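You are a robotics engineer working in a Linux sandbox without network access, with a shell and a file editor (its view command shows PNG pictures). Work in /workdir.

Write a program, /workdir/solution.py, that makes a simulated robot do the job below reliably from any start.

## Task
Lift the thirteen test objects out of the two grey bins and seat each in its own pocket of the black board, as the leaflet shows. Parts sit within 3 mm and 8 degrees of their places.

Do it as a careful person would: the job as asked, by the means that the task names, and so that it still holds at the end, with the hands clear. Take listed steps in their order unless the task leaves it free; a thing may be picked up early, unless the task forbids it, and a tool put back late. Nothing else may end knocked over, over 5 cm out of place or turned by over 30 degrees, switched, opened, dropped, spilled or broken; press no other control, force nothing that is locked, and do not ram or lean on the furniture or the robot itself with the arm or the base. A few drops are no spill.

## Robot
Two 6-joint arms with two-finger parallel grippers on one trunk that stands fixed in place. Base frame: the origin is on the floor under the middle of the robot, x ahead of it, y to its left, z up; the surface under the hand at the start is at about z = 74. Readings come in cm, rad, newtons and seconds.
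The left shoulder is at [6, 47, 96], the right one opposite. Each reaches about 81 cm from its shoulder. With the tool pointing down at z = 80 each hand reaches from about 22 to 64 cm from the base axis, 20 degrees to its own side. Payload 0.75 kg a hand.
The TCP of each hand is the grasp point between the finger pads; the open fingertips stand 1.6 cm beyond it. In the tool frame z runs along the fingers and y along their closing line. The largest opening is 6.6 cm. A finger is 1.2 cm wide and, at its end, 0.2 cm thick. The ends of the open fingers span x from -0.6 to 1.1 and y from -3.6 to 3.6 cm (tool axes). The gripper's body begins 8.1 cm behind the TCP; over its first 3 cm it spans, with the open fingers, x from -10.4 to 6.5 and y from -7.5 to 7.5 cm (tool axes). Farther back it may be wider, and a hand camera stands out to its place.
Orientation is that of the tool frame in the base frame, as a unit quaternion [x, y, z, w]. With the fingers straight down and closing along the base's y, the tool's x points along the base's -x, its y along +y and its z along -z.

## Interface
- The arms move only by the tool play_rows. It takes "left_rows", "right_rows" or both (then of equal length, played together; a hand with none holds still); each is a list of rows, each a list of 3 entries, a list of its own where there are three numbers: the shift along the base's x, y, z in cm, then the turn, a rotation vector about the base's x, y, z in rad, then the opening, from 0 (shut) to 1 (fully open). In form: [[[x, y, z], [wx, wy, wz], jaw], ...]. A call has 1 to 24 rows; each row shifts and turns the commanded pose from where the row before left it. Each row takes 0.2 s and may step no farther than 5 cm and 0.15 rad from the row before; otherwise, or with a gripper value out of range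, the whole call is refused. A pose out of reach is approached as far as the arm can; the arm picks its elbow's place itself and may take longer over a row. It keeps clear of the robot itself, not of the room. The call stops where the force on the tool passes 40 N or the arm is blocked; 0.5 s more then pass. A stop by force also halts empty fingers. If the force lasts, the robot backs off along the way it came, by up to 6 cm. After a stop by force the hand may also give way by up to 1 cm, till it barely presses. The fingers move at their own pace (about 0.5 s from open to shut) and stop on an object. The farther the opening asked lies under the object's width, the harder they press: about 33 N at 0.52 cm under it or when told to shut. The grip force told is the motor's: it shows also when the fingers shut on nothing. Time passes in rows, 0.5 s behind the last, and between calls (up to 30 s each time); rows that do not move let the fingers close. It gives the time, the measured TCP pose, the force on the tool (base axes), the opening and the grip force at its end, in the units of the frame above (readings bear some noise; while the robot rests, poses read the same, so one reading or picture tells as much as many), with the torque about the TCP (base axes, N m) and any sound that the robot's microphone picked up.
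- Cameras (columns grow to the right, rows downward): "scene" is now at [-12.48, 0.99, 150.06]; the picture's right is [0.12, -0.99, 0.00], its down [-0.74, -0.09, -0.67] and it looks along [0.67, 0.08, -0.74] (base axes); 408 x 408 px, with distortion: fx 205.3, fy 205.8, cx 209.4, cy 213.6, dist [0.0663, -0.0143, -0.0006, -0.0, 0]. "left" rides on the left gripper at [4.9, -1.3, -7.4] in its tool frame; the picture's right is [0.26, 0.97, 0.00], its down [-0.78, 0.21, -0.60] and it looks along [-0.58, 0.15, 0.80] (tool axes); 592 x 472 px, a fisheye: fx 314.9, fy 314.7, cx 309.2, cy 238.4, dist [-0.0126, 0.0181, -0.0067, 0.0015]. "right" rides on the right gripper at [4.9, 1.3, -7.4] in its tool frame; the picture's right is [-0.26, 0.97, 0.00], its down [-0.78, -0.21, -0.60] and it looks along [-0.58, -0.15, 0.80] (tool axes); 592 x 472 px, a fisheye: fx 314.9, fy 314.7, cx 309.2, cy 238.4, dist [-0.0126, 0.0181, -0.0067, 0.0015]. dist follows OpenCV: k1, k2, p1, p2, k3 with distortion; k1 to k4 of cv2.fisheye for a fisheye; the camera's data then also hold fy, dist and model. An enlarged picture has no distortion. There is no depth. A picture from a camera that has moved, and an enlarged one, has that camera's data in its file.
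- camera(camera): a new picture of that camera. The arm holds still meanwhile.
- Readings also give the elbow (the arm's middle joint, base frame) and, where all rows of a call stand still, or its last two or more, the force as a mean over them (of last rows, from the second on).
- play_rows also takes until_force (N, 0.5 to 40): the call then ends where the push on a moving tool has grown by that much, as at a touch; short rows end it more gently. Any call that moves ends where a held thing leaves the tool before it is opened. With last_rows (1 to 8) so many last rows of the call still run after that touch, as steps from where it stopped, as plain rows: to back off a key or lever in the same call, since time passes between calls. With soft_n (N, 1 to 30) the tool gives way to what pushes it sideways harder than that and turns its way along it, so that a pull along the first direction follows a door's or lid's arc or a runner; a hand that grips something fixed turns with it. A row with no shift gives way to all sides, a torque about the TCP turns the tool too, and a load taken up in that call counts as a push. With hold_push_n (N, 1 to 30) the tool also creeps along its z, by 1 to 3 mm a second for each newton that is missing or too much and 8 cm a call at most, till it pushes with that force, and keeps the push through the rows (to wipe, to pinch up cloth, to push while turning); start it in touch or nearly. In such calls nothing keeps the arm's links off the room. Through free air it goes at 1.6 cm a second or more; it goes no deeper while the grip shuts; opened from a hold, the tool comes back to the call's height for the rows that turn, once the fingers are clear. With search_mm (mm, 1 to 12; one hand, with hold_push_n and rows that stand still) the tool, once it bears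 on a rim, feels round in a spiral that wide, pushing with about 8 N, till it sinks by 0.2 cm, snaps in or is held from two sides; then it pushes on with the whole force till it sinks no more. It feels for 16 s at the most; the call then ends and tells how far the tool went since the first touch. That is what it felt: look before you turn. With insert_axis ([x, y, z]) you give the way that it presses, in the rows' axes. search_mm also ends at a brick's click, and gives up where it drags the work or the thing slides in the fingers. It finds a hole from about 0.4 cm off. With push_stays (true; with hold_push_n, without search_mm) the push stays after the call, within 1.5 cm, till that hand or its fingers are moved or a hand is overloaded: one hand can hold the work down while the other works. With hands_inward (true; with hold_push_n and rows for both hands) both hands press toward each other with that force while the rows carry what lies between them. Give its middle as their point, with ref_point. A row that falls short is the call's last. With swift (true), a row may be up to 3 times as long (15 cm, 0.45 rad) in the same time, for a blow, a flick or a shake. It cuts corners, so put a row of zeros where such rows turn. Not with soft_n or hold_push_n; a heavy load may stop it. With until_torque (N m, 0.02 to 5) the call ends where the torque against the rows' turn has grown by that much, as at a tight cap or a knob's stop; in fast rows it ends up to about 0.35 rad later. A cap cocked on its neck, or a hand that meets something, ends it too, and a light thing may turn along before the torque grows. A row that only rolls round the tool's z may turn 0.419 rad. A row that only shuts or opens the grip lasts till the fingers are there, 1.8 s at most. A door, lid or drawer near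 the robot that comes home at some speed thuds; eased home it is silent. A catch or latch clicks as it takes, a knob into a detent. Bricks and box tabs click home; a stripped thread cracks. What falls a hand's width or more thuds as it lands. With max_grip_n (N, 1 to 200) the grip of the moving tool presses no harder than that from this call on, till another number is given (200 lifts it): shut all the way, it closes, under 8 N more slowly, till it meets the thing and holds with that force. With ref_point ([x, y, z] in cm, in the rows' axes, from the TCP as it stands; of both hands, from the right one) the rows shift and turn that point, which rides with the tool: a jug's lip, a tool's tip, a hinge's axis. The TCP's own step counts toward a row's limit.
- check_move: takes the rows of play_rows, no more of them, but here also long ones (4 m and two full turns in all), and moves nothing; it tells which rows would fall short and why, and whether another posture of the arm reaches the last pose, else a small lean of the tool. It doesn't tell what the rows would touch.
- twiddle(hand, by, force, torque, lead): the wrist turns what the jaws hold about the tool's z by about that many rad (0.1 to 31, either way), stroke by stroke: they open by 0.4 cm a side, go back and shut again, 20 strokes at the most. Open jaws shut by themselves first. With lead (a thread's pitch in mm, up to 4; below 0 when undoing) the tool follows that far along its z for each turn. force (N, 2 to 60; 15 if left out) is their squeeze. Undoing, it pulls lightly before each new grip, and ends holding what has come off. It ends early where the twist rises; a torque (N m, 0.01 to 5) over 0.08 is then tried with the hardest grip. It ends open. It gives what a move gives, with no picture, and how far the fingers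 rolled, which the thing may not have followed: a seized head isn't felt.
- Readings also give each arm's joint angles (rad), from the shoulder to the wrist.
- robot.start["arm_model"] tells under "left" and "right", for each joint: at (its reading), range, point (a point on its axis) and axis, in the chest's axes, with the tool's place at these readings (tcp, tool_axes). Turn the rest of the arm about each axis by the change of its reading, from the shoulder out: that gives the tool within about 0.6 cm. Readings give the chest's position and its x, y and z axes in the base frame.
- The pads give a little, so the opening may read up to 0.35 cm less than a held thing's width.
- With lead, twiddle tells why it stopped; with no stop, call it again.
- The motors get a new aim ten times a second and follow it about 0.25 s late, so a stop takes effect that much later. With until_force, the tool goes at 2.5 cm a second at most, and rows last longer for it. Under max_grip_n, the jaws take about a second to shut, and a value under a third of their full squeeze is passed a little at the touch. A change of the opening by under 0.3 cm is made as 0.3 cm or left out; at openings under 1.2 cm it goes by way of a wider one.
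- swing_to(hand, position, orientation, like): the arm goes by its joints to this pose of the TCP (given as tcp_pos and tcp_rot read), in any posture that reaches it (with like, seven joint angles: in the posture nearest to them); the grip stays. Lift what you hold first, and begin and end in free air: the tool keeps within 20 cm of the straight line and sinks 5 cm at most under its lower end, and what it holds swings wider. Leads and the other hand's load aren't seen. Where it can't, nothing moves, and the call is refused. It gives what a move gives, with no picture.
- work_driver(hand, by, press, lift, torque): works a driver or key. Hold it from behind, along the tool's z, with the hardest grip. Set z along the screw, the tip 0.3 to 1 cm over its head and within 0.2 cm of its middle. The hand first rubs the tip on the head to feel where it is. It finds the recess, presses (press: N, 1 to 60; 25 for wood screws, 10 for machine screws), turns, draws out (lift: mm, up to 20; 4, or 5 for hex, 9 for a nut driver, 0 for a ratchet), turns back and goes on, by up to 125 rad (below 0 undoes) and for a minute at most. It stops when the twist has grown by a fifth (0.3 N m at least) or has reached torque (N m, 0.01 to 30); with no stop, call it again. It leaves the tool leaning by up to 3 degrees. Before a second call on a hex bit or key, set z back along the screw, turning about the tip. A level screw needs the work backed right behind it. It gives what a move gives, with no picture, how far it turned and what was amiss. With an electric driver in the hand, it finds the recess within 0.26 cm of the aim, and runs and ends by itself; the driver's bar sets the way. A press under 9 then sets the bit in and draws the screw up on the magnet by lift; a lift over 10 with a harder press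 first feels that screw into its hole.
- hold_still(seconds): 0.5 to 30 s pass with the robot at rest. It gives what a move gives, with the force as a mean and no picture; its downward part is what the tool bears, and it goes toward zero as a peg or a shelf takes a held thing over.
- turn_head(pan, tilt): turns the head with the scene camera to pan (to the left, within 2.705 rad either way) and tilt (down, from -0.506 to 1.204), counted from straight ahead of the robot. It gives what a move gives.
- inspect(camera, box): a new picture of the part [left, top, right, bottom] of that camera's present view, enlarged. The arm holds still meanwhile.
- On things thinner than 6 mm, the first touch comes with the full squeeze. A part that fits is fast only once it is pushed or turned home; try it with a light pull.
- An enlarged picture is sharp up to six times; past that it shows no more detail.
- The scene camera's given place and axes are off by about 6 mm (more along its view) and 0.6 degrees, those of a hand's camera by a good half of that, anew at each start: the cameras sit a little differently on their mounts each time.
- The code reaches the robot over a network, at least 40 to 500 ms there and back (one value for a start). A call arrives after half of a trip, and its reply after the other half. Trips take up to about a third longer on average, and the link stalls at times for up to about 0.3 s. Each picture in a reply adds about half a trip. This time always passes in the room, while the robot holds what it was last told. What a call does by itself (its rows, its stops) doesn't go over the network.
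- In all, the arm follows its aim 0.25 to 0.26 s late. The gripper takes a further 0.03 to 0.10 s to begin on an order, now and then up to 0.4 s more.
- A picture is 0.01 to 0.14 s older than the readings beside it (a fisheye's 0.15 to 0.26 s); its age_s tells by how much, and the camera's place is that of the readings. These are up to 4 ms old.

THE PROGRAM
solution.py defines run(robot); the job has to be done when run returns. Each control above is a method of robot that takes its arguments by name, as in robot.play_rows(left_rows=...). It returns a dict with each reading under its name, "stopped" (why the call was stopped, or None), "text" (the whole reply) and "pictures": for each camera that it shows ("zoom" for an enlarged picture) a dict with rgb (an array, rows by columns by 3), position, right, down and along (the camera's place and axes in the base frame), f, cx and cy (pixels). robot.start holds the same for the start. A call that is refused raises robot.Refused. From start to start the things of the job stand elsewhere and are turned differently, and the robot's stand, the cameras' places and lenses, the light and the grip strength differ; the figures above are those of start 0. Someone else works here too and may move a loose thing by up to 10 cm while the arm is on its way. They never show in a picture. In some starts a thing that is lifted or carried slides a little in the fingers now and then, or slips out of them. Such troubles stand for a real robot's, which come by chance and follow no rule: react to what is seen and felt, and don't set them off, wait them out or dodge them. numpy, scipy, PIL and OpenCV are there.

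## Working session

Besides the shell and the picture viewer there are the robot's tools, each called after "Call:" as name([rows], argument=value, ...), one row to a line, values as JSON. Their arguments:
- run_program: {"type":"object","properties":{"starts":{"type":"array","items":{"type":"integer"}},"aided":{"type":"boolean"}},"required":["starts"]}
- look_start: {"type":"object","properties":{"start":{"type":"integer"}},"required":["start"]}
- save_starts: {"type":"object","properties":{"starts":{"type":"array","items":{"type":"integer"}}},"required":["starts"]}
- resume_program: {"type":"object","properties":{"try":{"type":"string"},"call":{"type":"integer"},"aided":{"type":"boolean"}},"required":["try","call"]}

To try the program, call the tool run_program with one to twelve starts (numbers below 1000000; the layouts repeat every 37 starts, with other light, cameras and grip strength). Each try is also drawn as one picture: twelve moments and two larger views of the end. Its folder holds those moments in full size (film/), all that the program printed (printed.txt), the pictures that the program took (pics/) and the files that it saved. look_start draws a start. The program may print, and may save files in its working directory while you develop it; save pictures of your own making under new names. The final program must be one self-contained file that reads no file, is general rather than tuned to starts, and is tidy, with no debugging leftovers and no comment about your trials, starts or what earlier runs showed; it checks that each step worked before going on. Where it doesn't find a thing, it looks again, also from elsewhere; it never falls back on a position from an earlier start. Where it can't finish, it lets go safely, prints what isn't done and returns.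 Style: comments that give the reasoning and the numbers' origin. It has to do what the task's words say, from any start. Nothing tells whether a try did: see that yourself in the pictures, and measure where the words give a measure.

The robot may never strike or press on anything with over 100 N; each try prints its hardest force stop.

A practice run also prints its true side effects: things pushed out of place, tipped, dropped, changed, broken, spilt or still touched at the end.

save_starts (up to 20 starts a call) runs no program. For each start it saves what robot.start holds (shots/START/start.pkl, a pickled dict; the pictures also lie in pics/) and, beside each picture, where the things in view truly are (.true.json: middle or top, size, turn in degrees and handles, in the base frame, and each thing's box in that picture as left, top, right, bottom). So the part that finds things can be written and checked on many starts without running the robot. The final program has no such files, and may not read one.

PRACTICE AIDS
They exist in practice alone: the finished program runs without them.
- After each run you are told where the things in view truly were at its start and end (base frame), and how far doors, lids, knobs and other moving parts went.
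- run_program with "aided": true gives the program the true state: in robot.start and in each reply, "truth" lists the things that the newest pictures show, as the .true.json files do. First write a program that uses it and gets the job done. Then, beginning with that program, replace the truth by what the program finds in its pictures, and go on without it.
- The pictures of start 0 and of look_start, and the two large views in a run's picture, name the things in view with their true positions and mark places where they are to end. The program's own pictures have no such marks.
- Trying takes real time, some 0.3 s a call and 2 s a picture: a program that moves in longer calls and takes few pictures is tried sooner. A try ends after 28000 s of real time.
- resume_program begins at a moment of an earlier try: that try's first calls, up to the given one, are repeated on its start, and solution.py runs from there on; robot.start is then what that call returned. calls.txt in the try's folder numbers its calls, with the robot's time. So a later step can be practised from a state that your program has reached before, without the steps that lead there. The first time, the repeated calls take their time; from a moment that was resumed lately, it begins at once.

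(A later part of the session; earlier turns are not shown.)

```bash
cd /workdir; ls; ls dev | head -100; wc -l src/*.py; cat build.sh
```

```text
build.sh
dev
pics
runs
shots
solution.py
src
start0
__pycache__
a.png
b.png
b1.py
b2.py
base.py
bins0.pkl
board0.pkl
c1.py
c2.py
c3.py
c4.py
c5.py
c6.py
dr.py
end036.png
ep.py
ep2.py
ep3.py
er.py
f1.py
f2.py
final_035.py
finger.pkl
fr1.py
fr2.py
fr3.py
fr4.py
gp.py
gs.py
gs0.pkl
gs1.pkl
gs2.py
gs3.py
gs_rows.pkl
hooks.py
ins.py
k1.py
k2.py
ko.py
ko2.py
lib0.py
m0.txt
m1.py
m1.txt
m2.py
m3.py
m4.py
mv.py
objviews.pkl
ov.py
pl1.py
pl2.py
pl3.py
pl4.py
pl5.py
pl6.py
rights.png
s1.py
s2.py
s3.py
s36.png
s4.py
s5.py
s6.py
sc.pkl
scene0.pkl
scenes.png
sm.py
sol.py
sol_022.py
solution_013.py
src_036
src_ctx5
src_ctx7
sv.py
sv0.txt
sv0b.txt
sv0c.txt
sv0d.txt
sv1.txt
sv1b.txt
sv1c.txt
sv1d.txt
sv2.py
sv3.py
sv4.py
sv5.py
sv6.py
sv7.py
sv8.py
sv8_0.pkl
sv8_1.pkl
tweak.py
tweak_drop.py
tweak_drop2.py
tweak_dropgrey.py
tweak_keepout.py
tweak_perch.py
tweak_pinch.py
   179 src/p1_geometry.py
   401 src/p2_models.py
   342 src/p3_vision.py
   260 src/p4_arm.py
   169 src/p5_plan.py
   246 src/p6_workplace.py
   461 src/p7_job.py
  2058 total
#!/bin/bash
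# build.sh -> dev/sol.py (library); build.sh final -> solution.py ; build.sh dev -> solution.py with logging
cd /workdir
python - "$1" <<'PY'
import glob,sys
text="\n\n\n".join(open(f).read().strip("\n") for f in sorted(glob.glob('src/p[0-9]_*.py')))+"\n"
open('dev/sol.py','w').write(text)
if sys.argv[1]=='final': open('solution.py','w').write(text)
if sys.argv[1]=='dev': open('solution.py','w').write(text+"\n\n"+open('dev/hooks.py').read())
PY
```

```bash
cd /workdir; diff -ru dev/src_036 src
```

```text
diff -ru dev/src_036/p3_vision.py src/p3_vision.py
--- dev/src_036/p3_vision.py	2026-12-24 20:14:18.307560234 +0000
+++ src/p3_vision.py	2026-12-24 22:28:48.262800486 +0000
@@ -18,7 +18,7 @@
         self.prior = self.covariance = np.diag(sigma ** 2) if sigma.ndim == 1 else sigma
         self.support = self.shown = 0.0  # shares of its edge samples: found of those in view, in view of all
         self.evidence = 0.0  # samples found less half of those missed, which ranks rival poses in one picture
-        self.score = 0.0  # of a find in a search: its support, marked down where it is hidden or off colour
+        self.score = 0.0  # of a find in a search: its support, marked down where it is hidden or unlike the part
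 
     @property
     def lumps(self):
@@ -120,6 +120,7 @@
         outward = unit(np.cross(rows[:, 3:6], self.points - eye))
         self.gain = ((view.pixels(camera, self.points + 0.01 * outward) - self.uv) * self.normal).sum(1) / 0.01
         self.gradient = outward * self.gain[:, None]  # px across the edge for each cm that the point moves
+        self.noise = np.hypot(0.4, 0.02 * self.gain)  # 0.4 px in the picture, 0.2 mm in the models
 
     def sweep(self, uv):
         """Mean edge strength under the samples, for many placings uv[placing, sample]."""
@@ -156,6 +157,11 @@
         return offset[best], strength[best] * (likely[best] > 0)
 
 
+def agreement(offset, strength, noise):
+    """1 for each sample that has a clear edge within its noise, falling to 0 for one that has none."""
+    return np.minimum(2 * strength, 1) * np.exp(-0.5 * (offset / (1.5 * noise)) ** 4)
+
+
 def fit(views, camera, bodies, blockers=(), looseness=1.0, rounds=5):
     """Moves the camera and the bodies till their edges lie on the views' (robust Gauss-Newton).
 
@@ -177,9 +183,8 @@
             J[np.arange(len(J)), marks.owner] = np.c_[marks.gradient, np.cross(arms, marks.gradient)]
             J[:, -1] = -np.c_[marks.gradient, np.cross(marks.points - camera.T[:3, 3], marks.gradient)]
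             J = J.reshape(len(J), -1)
-            noise = np.hypot(0.4, 0.02 * marks.gain)  # 0.4 px in the picture, 0.2 mm in the models
-            window = np.minimum(np.hypot(narrowing * np.sqrt(((J @ prior) * J).sum(1)), 4 * noise), 24)
-            rows.append((J, noise, window, marks.owner, *marks.seek(window)))
+            window = np.minimum(np.hypot(narrowing * np.sqrt(((J @ prior) * J).sum(1)), 4 * marks.noise), 24)
+            rows.append((J, marks.noise, window, marks.owner, *marks.seek(window)))
         if not rows:
             break
         J, noise, window, owner, offset, strength = (np.concatenate(column) for column in zip(*rows))
@@ -194,8 +199,7 @@
             step = np.linalg.solve(information, pull + J.T @ (robust * offset))
         for body, own in zip(every, step.reshape(-1, 6)):
             body.T = nudged(body.T, own)
-        fits = np.minimum(2 * strength, 1) * np.exp(-0.5 * ((offset - J @ step) / (1.5 * noise)) ** 4)
-        found = np.bincount(owner, fits, len(bodies))
+        found = np.bincount(owner, agreement(offset - J @ step, strength, noise), len(bodies))
     covariance = np.linalg.inv(information)
     for i, body in enumerate(every):
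         body.covariance = covariance[6 * i:6 * i + 6, 6 * i:6 * i + 6]
@@ -288,6 +292,16 @@
     return np.median(colour_match(body.model, view.chromas(view.pixels(camera, points))))
 
 
+def all_round(view, camera, body, blockers):
+    """1 if edges are found in every direction, at least 0.4 of them; a bin's corner or wall gives only one."""
+    marks = Marks(view, camera, [body], blockers)
+    if len(marks.uv) < 3:
+        return 0.0
+    facing = (marks.normal @ ring(1, n=13, span=np.pi).T) ** 4
+    found = agreement(*marks.seek(4 * marks.noise), marks.noise) @ facing / (facing.sum(0) + 1)
+    return min(1, found.min() / 0.4)
+
+
 def find_part(solid, view, camera, spots, downs, sigma, lumps):
     """Candidates for a solid that rests at one of the spots (x, y, floor) among some lumps, refined and scored."""
     middles = spots + UP * min(solid.height / 2, 1.4)
@@ -311,9 +325,18 @@
         candidates += [best_shift(view, camera, solid, solid.resting(down, *middle, yaw), spots[group == k] - middle)
                        for down, yaw in ways]
     candidates = [(score, T) for score, T in candidates if score > 0.15]
-    bodies = [Body(solid, T, sigma) for T in distinct(candidates, min(8 + 2 * len(downs), 20), 0.9)]
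     in_camera = [lump.at(inverse(camera)) for lump in lumps]
-    for body in bodies:
+
+    def refined(T):
+        body = Body(solid, T, sigma)
         fit([view], Body(None, camera), [body], in_camera, rounds=4)
         body.score = body.support * min(1, 0.3 + body.shown) * (0.4 + 0.6 * own_colour(view, camera, body, lumps))
-    return bodies
+        body.score *= 1 if solid.coloured else all_round(view, camera, body, in_camera)
+        return body
+
+    bodies = sorted(map(refined, distinct(candidates, min(8 + 2 * len(downs), 20), 0.9)), key=lambda body: -body.score)
+    # A fit can lock on to a shadow, or to the wrong one of two parallel edges, so weak ones are begun again from
+    # up to 1.2 cm and 8 degrees aside.
+    steps = [np.r_[x, y, 0, 0, 0, 8 * DEG * (-1) ** i] for i, (x, y) in enumerate(grid((1.21, 0.6), (1.21, 0.6)))]
+    weak = bodies[:2] if bodies and bodies[0].score < 0.8 else []
+    return bodies + [refined(nudged(body.T, step)) for body in weak for step in steps]
diff -ru dev/src_036/p6_workplace.py src/p6_workplace.py
--- dev/src_036/p6_workplace.py	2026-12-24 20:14:18.307044865 +0000
+++ src/p6_workplace.py	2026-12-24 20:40:05.544194558 +0000
@@ -82,10 +82,11 @@
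             return solid.slants() if askew else solid.downs if solid in self.last_seen else solid.downs[:1]
 
         def believed(body):
-            """There are many more ways to lie askew, and so more chance likenesses, which a higher score keeps out."""
+            """Much else is grey, and there are many ways to lie askew; higher scores keep chance likenesses out."""
             refuted = not blockers and any(solid is body.model and length(body.T[:3, 3] - spot) < 1.5
                                            for solid, spot in self.mirages)
-            return body.score > least + 0.15 * askew and not refuted and self.has_room(body, sought, askew)
+            bound = least + 0.05 * (not body.model.coloured) + 0.15 * askew
+            return body.score > bound and not refuted and self.has_room(body, sought, askew)
 
         # Coloured parts come first; what they explain can't then be taken for a grey one.
         for coloured in sorted({solid.coloured for solid in solids}, reverse=True):
diff -ru dev/src_036/p7_job.py src/p7_job.py
--- dev/src_036/p7_job.py	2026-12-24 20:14:18.307389355 +0000
+++ src/p7_job.py	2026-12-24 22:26:25.700985180 +0000
@@ -79,8 +79,11 @@
         tiles = sorted(middle + at_height(grid((22, 22), (46, 23)) - (3, 0), 0), key=lambda tile: length(tile - near))
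         first = ("pocket", "level", "askew")[sum(other is solid for other, _ in self.mirages) % 3]
 
-        def by_hand(point):
+        def by_hand(point, wary=False):
+            """A label or a bin's corner can pass for a grey part; a wary look takes only a clear find that is level."""
             arm, view = self.peer(point)
+            if arm and wary and not solid.coloured:
+                return self.hand_search(arm, view, [solid], point, least=0.7)
             return arm and any(self.hand_search(arm, view, [solid], point, askew=askew)
                                for askew in ((True, False) if first == "askew" else (False, True)))
 
@@ -91,8 +94,9 @@
             return self.search(view, self.scene.T, [solid], point, 13, askew)
 
         return (first == "pocket" and length(near - self.seat(solid)[:3, 3]) < 4 and self.visit_seat(solid)
-                or any(map(by_hand, likely)) or any(by_scene(tile, False) for tile in tiles)
-                or any(map(by_hand, (middle, *bins))) or any(by_scene(tile, True) for tile in tiles))
+                or any(by_hand(point, wary=first != "askew") for point in likely)
+                or any(by_scene(tile, False) for tile in tiles)
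+                or any(map(by_hand, (near, middle, *bins))) or any(by_scene(tile, True) for tile in tiles))
 
     # Planning.
 
@@ -225,10 +229,17 @@
             self.doubt(solid)
             raise Trouble(f"the fingers didn't close on the {solid.name} as expected")
         # Closing centres the part and squares it with the pads.
-        off = (inverse(arm.tool) @ self.parts.pop(solid).T - inverse(tool) @ planned)[:3, 3]
+        part = self.parts.pop(solid)
+        off = (inverse(arm.tool) @ part.T - inverse(tool) @ planned)[:3, 3]
         arm.cargo = Body(solid, shifted(inverse(plan.grips.tools[g]), off * [1, 0, 1]))
         plan.terrain = self.terrain()
-        arm.rise(plan.terrain)
+        try:
+            arm.rise(plan.terrain)
+        except Blocked:  # what doesn't come up is no loose part, and isn't to be forced
+            self.parts[solid], arm.cargo = part, None
+            self.doubt(solid)
+            arm.set_jaw(opening)
+            raise
         self.look(arm)
         return arm, plan
 
@@ -293,8 +304,9 @@
                 return True
         return False
 
-    def let_go(self, arm, part):
+    def let_go(self, arm, part=None):
         """Opens the fingers only a little, to spare the neighbours; 0.2 cm of it is the pads' give."""
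+        part = part or placed(arm.cargo.model, arm.tool @ arm.cargo.T, ASKEW)
         self.parts[part.model], arm.cargo = part, None
         arm.set_jaw(arm.gripper.width + 2 * RELEASE + 0.2)
         arm.rise(self.terrain())
@@ -311,7 +323,7 @@
         tool = tools[np.argmin(posture_cost(arm, tools) + 10 * heights)]
         arm.travel(tool, terrain)
         arm.line_to(tool, 0.6, touching=True)
-        self.let_go(arm, placed(solid, arm.tool @ arm.cargo.T, ASKEW))
+        self.let_go(arm)
         self.lose(solid, spot)
 
     # Checking.
@@ -321,8 +333,8 @@
         seat, rim = self.seat(solid), self.board.model.rim.at(self.board.T)
         lumps = [lump for other, part in self.parts.items() if other is not solid for lump in part.lumps]
         lumps = [*blockers, *[lump.at(inverse(camera)) for lump in (rim, *lumps)]]
-        # An empty pocket's edges can pass for half of a coloured part's, and for three quarters of a grey one's.
-        least, loose = 0.55 if solid.coloured else 0.8, spread((0.15, 0.15, 0.25), 4)
+        # An empty pocket's edges can pass for half of a part's, and in a hand camera for 0.75 of a grey one's.
+        least, loose = 0.8 if blockers and not solid.coloured else 0.55, spread((0.15, 0.15, 0.25), 4)
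 
         def fitted(view, T, sigma, credit=0.0):
             """A fit, scored by its support and a credit for being likely or unlikely beforehand."""
@@ -440,6 +452,8 @@
     trouble = job.attempt(job.prepare) and job.attempt(job.prepare)  # a second time if the first one fails
     undone = {solid: trouble for solid in SOLIDS} if trouble else job.do()
     for arm in job.arms:
+        if arm.cargo:  # it couldn't even be set aside, so it is caught where it is
+            job.attempt(job.let_go, arm)
         job.attempt(job.park, arm)
     for solid, trouble in undone.items():
         print(f"Not done: the {solid.name} isn't in its pocket" + (f" ({trouble})." if trouble else "."))
```

```bash
cd /workdir; cat src/p2_models.py
```

```text
# ----------------------------------------------------------------------------------------------
# The kit. Its dimensions and colours are measured from enlarged pictures, by fitting these models.
# Only shapes are given here: where anything stands is always taken from the present pictures.
# ----------------------------------------------------------------------------------------------

TABLE_Z = 74.0  # from the task's description
BEVEL = 0.05  # the parts' edges are broken by this much, which shrinks their outlines

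# An edge sample carries a key: the way log(RGB) changes from outside to inside. As a difference
# of logarithms it doesn't depend on exposure or colour cast. The zero key takes any change.
ANY, DARKER, LIGHTER = np.zeros(3), -np.ones(3) / 3 ** 0.5, np.ones(3) / 3 ** 0.5


def chroma(rgb):
    """A colour without its brightness."""
    logs = np.log(np.asarray(rgb, np.float32) + 12)  # 12 keeps the grain of black from growing
    return logs - logs.mean(-1, keepdims=True)


def edge_samples(eye, points, directions, outward, keys, keep=True):
    """Rows of point, direction and key; the direction is such that direction x sight is outward."""
    sign = np.sign((np.cross(directions, points - eye) * outward).sum(1, keepdims=True) + 1e-12)
    rows = np.c_[points, directions * sign, np.broadcast_to(keys, points.shape)]
    return rows[np.broadcast_to(keep, len(rows))]


class Model:
    """Something that can be fitted to a picture: it has `lumps`, and `edges(eye, step)` gives its edge samples."""

    CLARITY = 1.0  # how much of its outline shows, compared with that of a coloured block


class Solid(Model):
    """A test object, in a frame at half its height with z up as it sits in its pocket.

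    downs: the directions that can point down when it lies on something flat.
    pinches: (closing axis, middle of the two contacts, width, cost) of the ways to grip it. Parallel
    flats cost nothing; the cost grows with how easily the solid could twist or slip from the pinch.
    """

    axial = False  # looks the same at any turn about z

    def __init__(self, name, rgb, outline, height, lumps, downs, pinches):
        self.name, self.outline, self.height, self.lumps = name, outline, height, lumps
        self.chroma = chroma(rgb)
        self.coloured = np.linalg.norm(self.chroma) > 0.2  # the grey and white parts have under 0.1
        self.key = unit(self.chroma) if self.coloured else ANY
        self.hull = Convex(np.vstack([lump.corners for lump in lumps]))
        self.downs = [-UP] + [unit(np.array(d, float)) for d in downs]
        self.pinches = [(unit(np.array(a, float)), np.array(m, float), w, c) for a, m, w, c in pinches]
        self.twins = self.find_twins()
        spins = about(2, np.arange(0, 360, 10) * DEG) if self.axial else [np.eye(3)]
        self.turns = pose(np.array([spin @ twin for twin in self.twins for spin in spins]))

    def find_twins(self):
        """The turns after which the solid looks the same."""
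        spins = [turn(UP * a) for a in np.arange(0, 360, 30) * DEG]
        tips = [turn(np.array(v) * 90 * DEG) for v in
                ((0, 0, 0), (2, 0, 0), (1, 0, 0), (-1, 0, 0), (0, 1, 0), (0, -1, 0))]
        corners = self.hull.corners
        return [R for R in (s @ t for t in tips for s in spins[:1 if self.axial else None])
                if np.abs(self.hull.distance(corners @ R.T)).max() < 0.03]

    def like(self, T, other):
        """Of the poses that look the same as T, the one least turned from `other`."""
        options = [T[:3, :3] @ twin for twin in self.twins]
        if self.axial:
            spins = [R.T @ other[:3, :3] for R in options]
            options = [R @ turn(UP * np.arctan2(s[1, 0] - s[0, 1], s[0, 0] + s[1, 1]))
                       for R, s in zip(options, spins)]
        return pose(max(options, key=lambda R: np.trace(R.T @ other[:3, :3])), T[:3, 3])

    def resting(self, down, x, y, floor, yaw):
        """The pose on a level floor with the direction `down` pointing down."""
        tip = Rotation.align_vectors([-UP], [down])[0].as_matrix()
        return pose(turn(UP * yaw) @ tip, (x, y, floor + (self.hull.corners @ down).max()))

    def slants(self):
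        """Downward directions about 20 degrees apart that all look different, for a solid that lies askew."""
        z, spiral = np.linspace(-1, 1, 400), np.arange(400) * 2.4  # the golden angle spreads them evenly
        kept = []
        for down in np.c_[np.sqrt(1 - z * z) * np.cos(spiral), np.sqrt(1 - z * z) * np.sin(spiral), z]:
            if all((self.turns[:, :3, :3] @ down @ other).max() < np.cos(18 * DEG) for other in kept):
                kept.append(down)
        return kept

    def yaws(self, down, step):
        """The turns about the vertical that give different looks, about `step` apart."""
        if self.axial and abs(down[2]) > 0.9:
            return np.zeros(1)
        order = sum(twin @ down @ down > 0.99 for twin in self.twins)
        order = len(self.twins) if self.axial else order
        return np.linspace(0, 2 * np.pi / order, int(np.ceil(2 * np.pi / order / step)), endpoint=False)

    def edges(self, eye, step):
        """Samples `step` apart of the edges that show from `eye`, less those that the solid itself hides."""
        rows = self.raw_edges(eye, step)
        if len(self.lumps) > 1:
            rows = rows[~hidden(self.lumps, eye, rows[:, :3], -0.08)]
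            # An outline seen against the solid itself shows no change of colour.
            beside = rows[:, :3] + 0.15 * unit(np.cross(rows[:, 3:6], rows[:, :3] - eye))
            rows[hidden(self.lumps, eye, beside + 8 * unit(beside - eye), 0), 6:] = ANY
        return rows

    def creases(self, eye, points, directions, a, b, sharp=True):
        """Samples of the visible edges between faces with the normals a and b."""
        facing_a, facing_b = ((unit(eye - points) * normal).sum(1) for normal in (a, b))
        rim = (facing_a > 0) != (facing_b > 0)
        # A broken edge shows as an outline where its bevel meets the face that is seen more steeply.
        flatter = np.where((np.abs(facing_a) < np.abs(facing_b))[:, None], a, b)
        inward = -unit(a + b - flatter * ((a + b) * flatter).sum(1, keepdims=True))
        points = points + BEVEL * inward * (rim & sharp)[:, None]
        # A crease beside a face that is seen within 3 degrees of edgewise merges with the outline.
        return edge_samples(eye, points, directions, a + b, self.key * rim[:, None],
                            rim | (sharp & (np.minimum(facing_a, facing_b) > 0.05)))


class Prism(Solid):
    """An outline drawn up to a height; one that isn't convex comes with its convex pieces."""

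    def __init__(self, name, rgb, outline, height, downs, pinches, pieces=None):
        lumps = [Convex(np.vstack([at_height(p, height / 2), at_height(p, -height / 2)]))
                 for p in pieces or [outline[::1 + len(outline) // 24]]]
        super().__init__(name, rgb, outline, height, lumps, downs, pinches)

    def raw_edges(self, eye, step):
        sides, half = at_height(side_normals(self.outline), 0), self.height / 2
        rows = []
        for end in (1, -1):
            points, directions, side = along_loop(self.outline, end * half, step)
            rows.append(self.creases(eye, points, directions, sides[side], np.tile(end * UP, (len(side), 1))))
        before = np.roll(sides, 1, 0)
        sharp = (sides * before).sum(1) < 0.9
        sight = eye - at_height(self.outline, 0)
        shown = sharp | (((sight * sides).sum(1) > 0) != ((sight * before).sum(1) > 0))
        if shown.any():
            corners = self.outline[shown]
            points, directions, i = along_lines(at_height(corners, -half), at_height(corners, half), step)
            rows.append(self.creases(eye, points, directions, sides[shown][i], before[shown][i], sharp[shown][i]))
        return np.vstack(rows)


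class Turned(Solid):
    """A lathe-turned solid. Its profile runs from foot to top as (radius, height above the foot).

    It is convex between the profile's points `cuts`; the rings at the points `creased` show as lines."""

    axial = True
    CLARITY = 0.8  # rounded sides of a dull colour shade off into what is behind them

    def __init__(self, name, rgb, profile, cuts, creased, pinches):
        height = profile[-1][1]
        self.profile, self.creased = np.array(profile, float) - [0, height / 2], creased
        lumps = [Convex(np.vstack([at_height(ring(r, n=16), z) for r, z in self.profile[a:b + 1]]))
                 for a, b in zip([0] + cuts, cuts + [len(profile)])]
        super().__init__(name, rgb, ring(self.profile[:, 0].max()), height, lumps, [(1, 0, 0)], pinches)

    def raw_edges(self, eye, step):
        slopes = np.vstack([[0, -1], side_normals(self.profile)[:-1], [0, 1]])
        rows = []

        def swept(radial, z, angle):
            return np.c_[radial * np.cos(angle), radial * np.sin(angle), z + 0 * angle]

        for i, ((r, z), a, b) in enumerate(zip(self.profile, slopes[:-1], slopes[1:])):
            angle = np.linspace(0, 2 * np.pi, int(2 * np.pi * r / step) + 1, endpoint=False)
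            points, sight = swept(r, z, angle), eye - swept(r, z, angle)
            na, nb = swept(*a, angle), swept(*b, angle)
            sees_a, sees_b = (sight * na).sum(1) > 0, (sight * nb).sum(1) > 0
            rim = (sees_a != sees_b) & (a[0] * b[1] - a[1] * b[0] > 0)
            rows.append(edge_samples(eye, points, swept(1, 0, angle + np.pi / 2), na + nb, self.key * rim[:, None],
                                     rim | (sees_a & sees_b & (i in self.creased))))
        # The sides' outlines lie where the surface's normal is square to the line of sight.
        points, along, i = along_lines(at_height(self.profile[:-1], 0), at_height(self.profile[1:], 0), step)
        r, z, nr, nz = points[:, 0], points[:, 1], slopes[i + 1, 0], slopes[i + 1, 1]
        cosine = (r - nz * (eye[2] - z) / np.maximum(nr, 1e-6)) / max(np.hypot(eye[0], eye[1]), 1e-6)
        for side in (1, -1):
            angle = np.arctan2(eye[1], eye[0]) + side * np.arccos(np.clip(cosine, -1, 1))
            rows.append(edge_samples(eye, swept(r, z, angle), swept(along[:, 0], along[:, 1], angle),
                                     swept(nr, nz, angle), self.key, np.abs(cosine) < 1))
        return np.vstack(rows)


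class Ball(Solid):
    """Any turn of a ball is its twin, so its one pinch serves from every side."""

    axial = True

    def __init__(self, name, rgb, radius):
        self.radius = radius
        shell = np.vstack([at_height(ring(radius * np.cos(a), n=12), radius * np.sin(a))
                           for a in np.linspace(-88, 88, 9) * DEG])
        super().__init__(name, rgb, ring(radius), 2 * radius, [Convex(shell)], [],
                         [((0, 1, 0), (0, 0, 0), 2 * radius, 0)])
        self.turns = pose(np.array([about(2, spin * DEG) @ about(1, tip * DEG)
                                    for spin in range(0, 360, 10) for tip in range(-60, 61, 5)]))

    def like(self, T, other):
        return pose(other[:3, :3], T[:3, 3])

    def raw_edges(self, eye, step):
        share = self.radius / np.linalg.norm(eye)
        across = np.linalg.svd(eye[None])[2][1:]
        outward = ring(1, n=int(2 * np.pi * self.radius / step)) @ across
        points = eye * share ** 2 + outward * self.radius * np.sqrt(1 - share ** 2)
        return edge_samples(eye, points, np.cross(unit(eye), outward), outward, self.key)


def block_pinches(height, *ways):
    """Pinches across an upright block at (angle, x, y, width, cost).

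    The pads take it 2.3 cm above its foot, which keeps the fingertips off the board as it is
    seated, or at half height, which suits a block that has to be stood up again, or just under
    its top, which gains a little reach."""
    return [((np.cos(a * DEG), np.sin(a * DEG), 0), (x, y, z), w, cost + extra)
            for a, x, y, w, cost in ways for z, extra in ((2.3 - height / 2, 0), (0, 1), (height / 2 - 0.45, 5))]


def cuboid(name, rgb, width, depth, height):
    downs = [(1, 0, 0), (0, 1, 0)] if width != depth else []
    pinches = block_pinches(height, (0, 0, 0, width, 0.3 * (width > depth)), (90, 0, 0, depth, 0))
    return Prism(name, rgb, rectangle(width, depth), height, downs, pinches + [(UP, (0, 0, 0), height, 0)])


def make_solids():
    quarter = np.array([[2.2, -0.8], [2.2, 0.8], [0.8, 0.8]])
    cross = np.vstack([quarter @ turn(UP * k * np.pi / 2)[:2, :2].T for k in range(4)])
    tee = np.array([[2.2, -0.8], [2.2, 0.8], [-2.2, 0.8], [-2.2, -0.8],
                    [-0.8, -0.8], [-0.8, -2.4], [0.8, -2.4], [0.8, -0.8]])
    triangle = ring(2.6, n=3) @ turn(UP * np.pi / 2)[:2, :2].T
    half_round = ring(2.3, n=17, span=np.pi) - [0, 1.0]
    return [
        # A pinch that is askew to the oval's long axis gains reach, but squeezing turns the oval unless friction
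        # holds it, which takes a coefficient of about 0.12 for each 10 degrees.
        Prism("oval block", (68, 150, 147), ring(2.4, 1.4), 3.0, [(0, 1, 0)],
              block_pinches(3.0, (90, 0, 0, 2.8, 0), (0, 0, 0, 4.8, 1), (8, 0, 0, 4.77, 2), (15, 0, 0, 4.69, 4.5),
                            (20, 0, 0, 4.6, 18)) + [(UP, (0, 0, 0), 3.0, 0)]),
        Prism("triangle block", (78, 145, 95), triangle, 3.2, [(0, -1, 0)],
              block_pinches(3.2, (90, 0, 0.65, 3.9, 0))
              + [(UP, (0, 0, 0), 3.2, 0), ((1, 0, 0), (0, -0.2, 0), 4.0, 25)]),
        Turned("small skittle", (190, 187, 180),
               [(1.25, 0), (1.35, 0.1), (1.35, 3.0), (1.15, 3.7), (0.62, 4.45), (0.62, 4.8),
                (0.9, 5.3), (0.88, 5.85), (0.55, 6.4)], [4, 5], [4, 5, 8],
               [((0, 1, 0), (0, 0, -0.8), 2.7, 0), ((0, 1, 0), (0, 0, 2.3), 1.8, 5)]),
        Prism("cross block", (195, 163, 60), cross, 3.2, [(1, 0, 0), (1, 1, 0)],
              block_pinches(3.2, (0, 0, 0, 4.4, 0), (45, 0.7, -0.7, 4.24, 4)) + [(UP, (0, 0, 0), 3.2, 0)],
              [rectangle(4.4, 1.6), rectangle(1.6, 4.4)]),
        cuboid("test bar", (130, 90, 68), 4.8, 2.1, 3.0),
        Ball("wooden ball", (205, 117, 95), 2.1),
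        Prism("t-shaped block", (114, 82, 140), tee, 3.2, [(0, 1, 0), (0, -1, 0), (1, 0, 0), (1.6, -1.4, 0)],
              block_pinches(3.2, (0, 0, 0, 4.4, 0), (90, 0, -0.8, 3.2, 0)) + [(UP, (0, -0.3, 0), 3.2, 0)],
              [rectangle(4.4, 1.6), rectangle(1.6, 3.2, -0.8)]),
        Turned("wooden spool", (180, 146, 107),
               [(1.58, 0), (1.7, 0.12), (1.7, 1.4), (1.0, 1.7), (1.0, 2.7), (1.7, 3.0), (1.7, 4.28), (1.58, 4.4)],
               [3, 4], [1, 2, 5, 6], [((0, 1, 0), (0, 0, 1.5), 3.4, 0), (UP, (0, 0, 0), 4.4, 0)]),
        cuboid("test cube", (175, 69, 63), 3.2, 3.2, 3.2),
        cuboid("rubber slab", (103, 104, 112), 5.0, 1.4, 2.8),
        Prism("hexagon block", (69, 100, 160), ring(2.0, n=6), 3.4, [(0, 1, 0)],
              block_pinches(3.4, (90, 0, 0, 3.46, 0), (0, 0, 0, 4.0, 2)) + [(UP, (0, 0, 0), 3.4, 0)]),
        Prism("half-round block", (200, 135, 148), half_round, 3.2, [(0, -1, 0), (0, 1, 0)],
              block_pinches(3.2, (90, 0, 0.15, 2.3, 0), (0, 0, -0.4, 4.5, 3)) + [(UP, (0, 0, 0), 3.2, 0)]),
        Turned("steel cylinder", (118, 122, 125), [(0.88, 0), (1.0, 0.12), (1.0, 4.68), (0.88, 4.8)], [], [1, 2],
               [((0, 1, 0), (0, 0, 1.0), 2.0, 0), ((0, 1, 0), (0, 0, 0), 2.0, 0.5)]),
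    ]


SOLIDS = make_solids()  # in the leaflet's order: far row, middle row, near row, each from the right


class Board(Model):
    """The black board, in a frame in the middle of its top: x to the robot's right, y away from it."""

    name = "board"
    TOP_Z = TABLE_Z + 1.8
    DEPTH, PLAY, CHAMFER, PITCH = 1.17, 0.075, 0.15, 7.0  # of the pockets

    def __init__(self):
        self.outline = rectangle(35, 21)
        self.lumps = [Convex(np.vstack([at_height(self.outline, z) for z in (0, TABLE_Z - self.TOP_Z)]))]
        # What hides the foot of a part in its pocket.
        self.rim = Convex(np.vstack([at_height(self.outline, z) for z in (-0.25, -2)]))
        places = [(x * self.PITCH, y * self.PITCH) for y, count in ((1, 4), (0, 5), (-1, 4))
                  for x in (count - 1) / 2 - np.arange(count)]
        self.places = dict(zip(SOLIDS, np.array(places)))
        # The ball's pocket is narrower than the ball, which only dips into it.
        self.pockets = {s: grown(s.outline, -0.1 if isinstance(s, Ball) else self.PLAY) + place
                        for s, place in self.places.items()}
        self.filled = set()  # the solids whose pockets no longer show

    def seat(self, solid):
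        return pose(t=(*self.places[solid], solid.height / 2 - self.DEPTH))

    def edges(self, eye, step):
        """The board's outline and its empty pockets, whose floors have their parts' colours."""

        def seen_through(opening, z, p):
            return inside(opening, p + (eye - p) * ((z - p[:, 2]) / (eye[2] - p[:, 2]))[:, None])

        points, directions, side = along_loop(self.outline, 0, 2 * step)
        outward = at_height(side_normals(self.outline)[side], 0)
        points[((eye - points) * outward).sum(1) > 0, 2] = TABLE_Z - self.TOP_Z  # a near side shows its foot
        rows = [edge_samples(eye, points, directions, outward, DARKER)]
        for solid, wall in self.pockets.items():
            if solid in self.filled:
                continue
            floor_key = solid.key if solid.coloured else LIGHTER
            mouth, normals = grown(wall, self.CHAMFER), at_height(side_normals(wall), 0)
            for outline, z in ((mouth, 0), (wall, -self.CHAMFER), (wall, -self.DEPTH)):
                points, directions, side = along_loop(outline, z, step)
                lean = ((eye - points) * normals[side]).sum(1) / (eye[2] - z)
                # Over the near rim the coloured floor shows, or else the dark far wall.
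                over_floor = seen_through(wall, -self.DEPTH, points)
                keys = np.where(((lean > 0) & over_floor | (z == -self.DEPTH))[:, None], floor_key, DARKER)
                if z == 0:  # seen flatter than 45 degrees, the chamfer hides itself
                    keep = lean > 1
                elif z == -self.CHAMFER:
                    keep = seen_through(mouth, 0, points) & (np.abs(lean) > 0.1)
                else:
                    keep = seen_through(mouth, 0, points) & seen_through(wall, -self.CHAMFER, points) & (lean < -0.1)
                rows.append(edge_samples(eye, points, directions, normals[side], keys, keep))
        return np.vstack(rows)


class Bin(Model):
    """A grey bin with sloping walls, in a frame in the middle of its floor, with the board's axes."""

    name = "bin"
    FLOOR_Z, DEPTH, WALL = TABLE_Z + 0.4, 4.02, 0.28
    OFFSET = 33.5  # from the board's middle to that of a bin which stands 2 cm beside it

    def __init__(self):
        self.floor, self.rim = rectangle(23.86, 24.84), rectangle(27.96, 28.9)
        loops = [at_height(self.floor, 0), at_height(grown(self.floor, 0.1), TABLE_Z - self.FLOOR_Z),
                 at_height(self.rim, self.DEPTH), at_height(grown(self.rim, -self.WALL), self.DEPTH)]
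        self.lumps = [Convex(np.vstack([loop[[i - 1, i]] for loop in loops])) for i in range(4)]

    def edges(self, eye, step):
        # The rim stands out by its colour, which is cooler than the table's and than that of its outer walls.
        points, directions, side = along_loop(self.rim, self.DEPTH, 1.5 * step)
        outward = at_height(side_normals(self.rim)[side], 0)
        return edge_samples(eye, points, directions, outward, unit(np.array([-0.5, -0.3, 0.8])))


class Gripper(Model):
    """The hand in the tool frame. A finger is a wedge whose tip is 1 cm wide and 0.17 cm thick."""

    name = "fingers"
    FULL, TIP_Z = 6.6, 1.72
    PAD = np.array([0.3, 0, 1.0])  # the point between the pads that is put on a pinch
    # Cuts across a finger: z, the span in x, and the span outward from the pad.
    CUTS = np.array([(TIP_Z, -0.17, 0.83, 0.0, 0.17), (-3.6, -2.0, 1.9, 0.49, 2.5), (-4.6, -2.7, 2.65, 0.58, 2.75),
                     (-5.4, -2.7, 2.65, 0.65, 2.75), (-6.0, -2.0, 2.0, 0.7, 2.75), (-7.6, -2.0, 2.0, 0.7, 2.75)])

    def __init__(self, side):
        self.width = self.FULL
        self.finger = self.corners(self.CUTS)
        self.pieces = [(sign, Convex(self.finger[a:b].reshape(-1, 3) * [1, sign, 1]))
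                       for sign in (1, -1) for a, b in ((0, 2), (1, 6))]
        # The rail, the hand camera, the bracket on the other side, and the motor up to the wrist.
        y0, y1 = -1.3 * side - 1.3, -1.3 * side + 1.3
        self.body = np.vstack([self.skin(self.corners(cuts), 1.2) for cuts in (
            [(-7.3, -2.6, 2.6, -7.5, 7.5), (-10, -2.6, 2.6, -7.5, 7.5)],
            [(-6.0, 3.9, 4.6, y0, y1), (-7.3, 3.2, 6.5, y0, y1), (-10, 3.2, 6.5, y0, y1)],
            [(-8.6, -11.2, -3, -2.5, 2.5), (-13.5, -11.2, -3, -2.5, 2.5)])]
            + [self.skin(self.corners([(-13, -3.5, 3.5, -3.5, 3.5), (-23, -3.5, 3.5, -3.5, 3.5)]), 5)])
        self.finger_skin = np.vstack([self.skin(self.finger[:2], 0.5), self.skin(self.finger[1:], 1.0)])

    @staticmethod
    def corners(cuts):
        return np.array([[(x0, y0, z), (x1, y0, z), (x1, y1, z), (x0, y1, z)] for z, x0, x1, y0, y1 in cuts])

    @staticmethod
    def skin(cuts, step):
        """Points about `step` apart round a stack of four-cornered cuts."""
        points = []
        for a, b in zip(cuts[:-1], cuts[1:]):
            for share in np.linspace(0, 1, int(abs(b[0, 2] - a[0, 2]) / step) + 2):
                loop = a + (b - a) * share
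                points += [loop, along_lines(loop, np.roll(loop, -1, 0), 1.6 * step)[0]]
        return np.vstack(points)

    def points(self, width):
        """Points round the hand, for one opening or a stack of them."""
        finger = self.finger_skin + np.multiply.outer(width, [[0, 0.5, 0]])
        body = np.broadcast_to(self.body, np.shape(width) + self.body.shape)
        return np.concatenate([finger, finger * [1, -1, 1], body], -2)

    @property
    def lumps(self):
        return [piece.at(pose(t=(0, sign * self.width / 2, 0))) for sign, piece in self.pieces]

    def edges(self, eye, step):
        """The three lines that outline each open finger's end in the hand camera."""
        tip, root = self.finger[0], self.finger[1]
        points, directions, line = along_lines(np.array([tip[2], tip[1], tip[0]]),
                                               np.array([tip[2] + 0.65 * (root[2] - tip[2]), tip[0], root[0]]), step)
        outward = np.array([(1, 1, 0), (0, -1, 1), (-1, -1, 0)])[line]
        return np.vstack([edge_samples(eye, (points + [0, self.width / 2, 0]) * mirror, directions * mirror,
                                       outward * mirror, DARKER) for mirror in ([1, 1, 1], [1, -1, 1])])
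```

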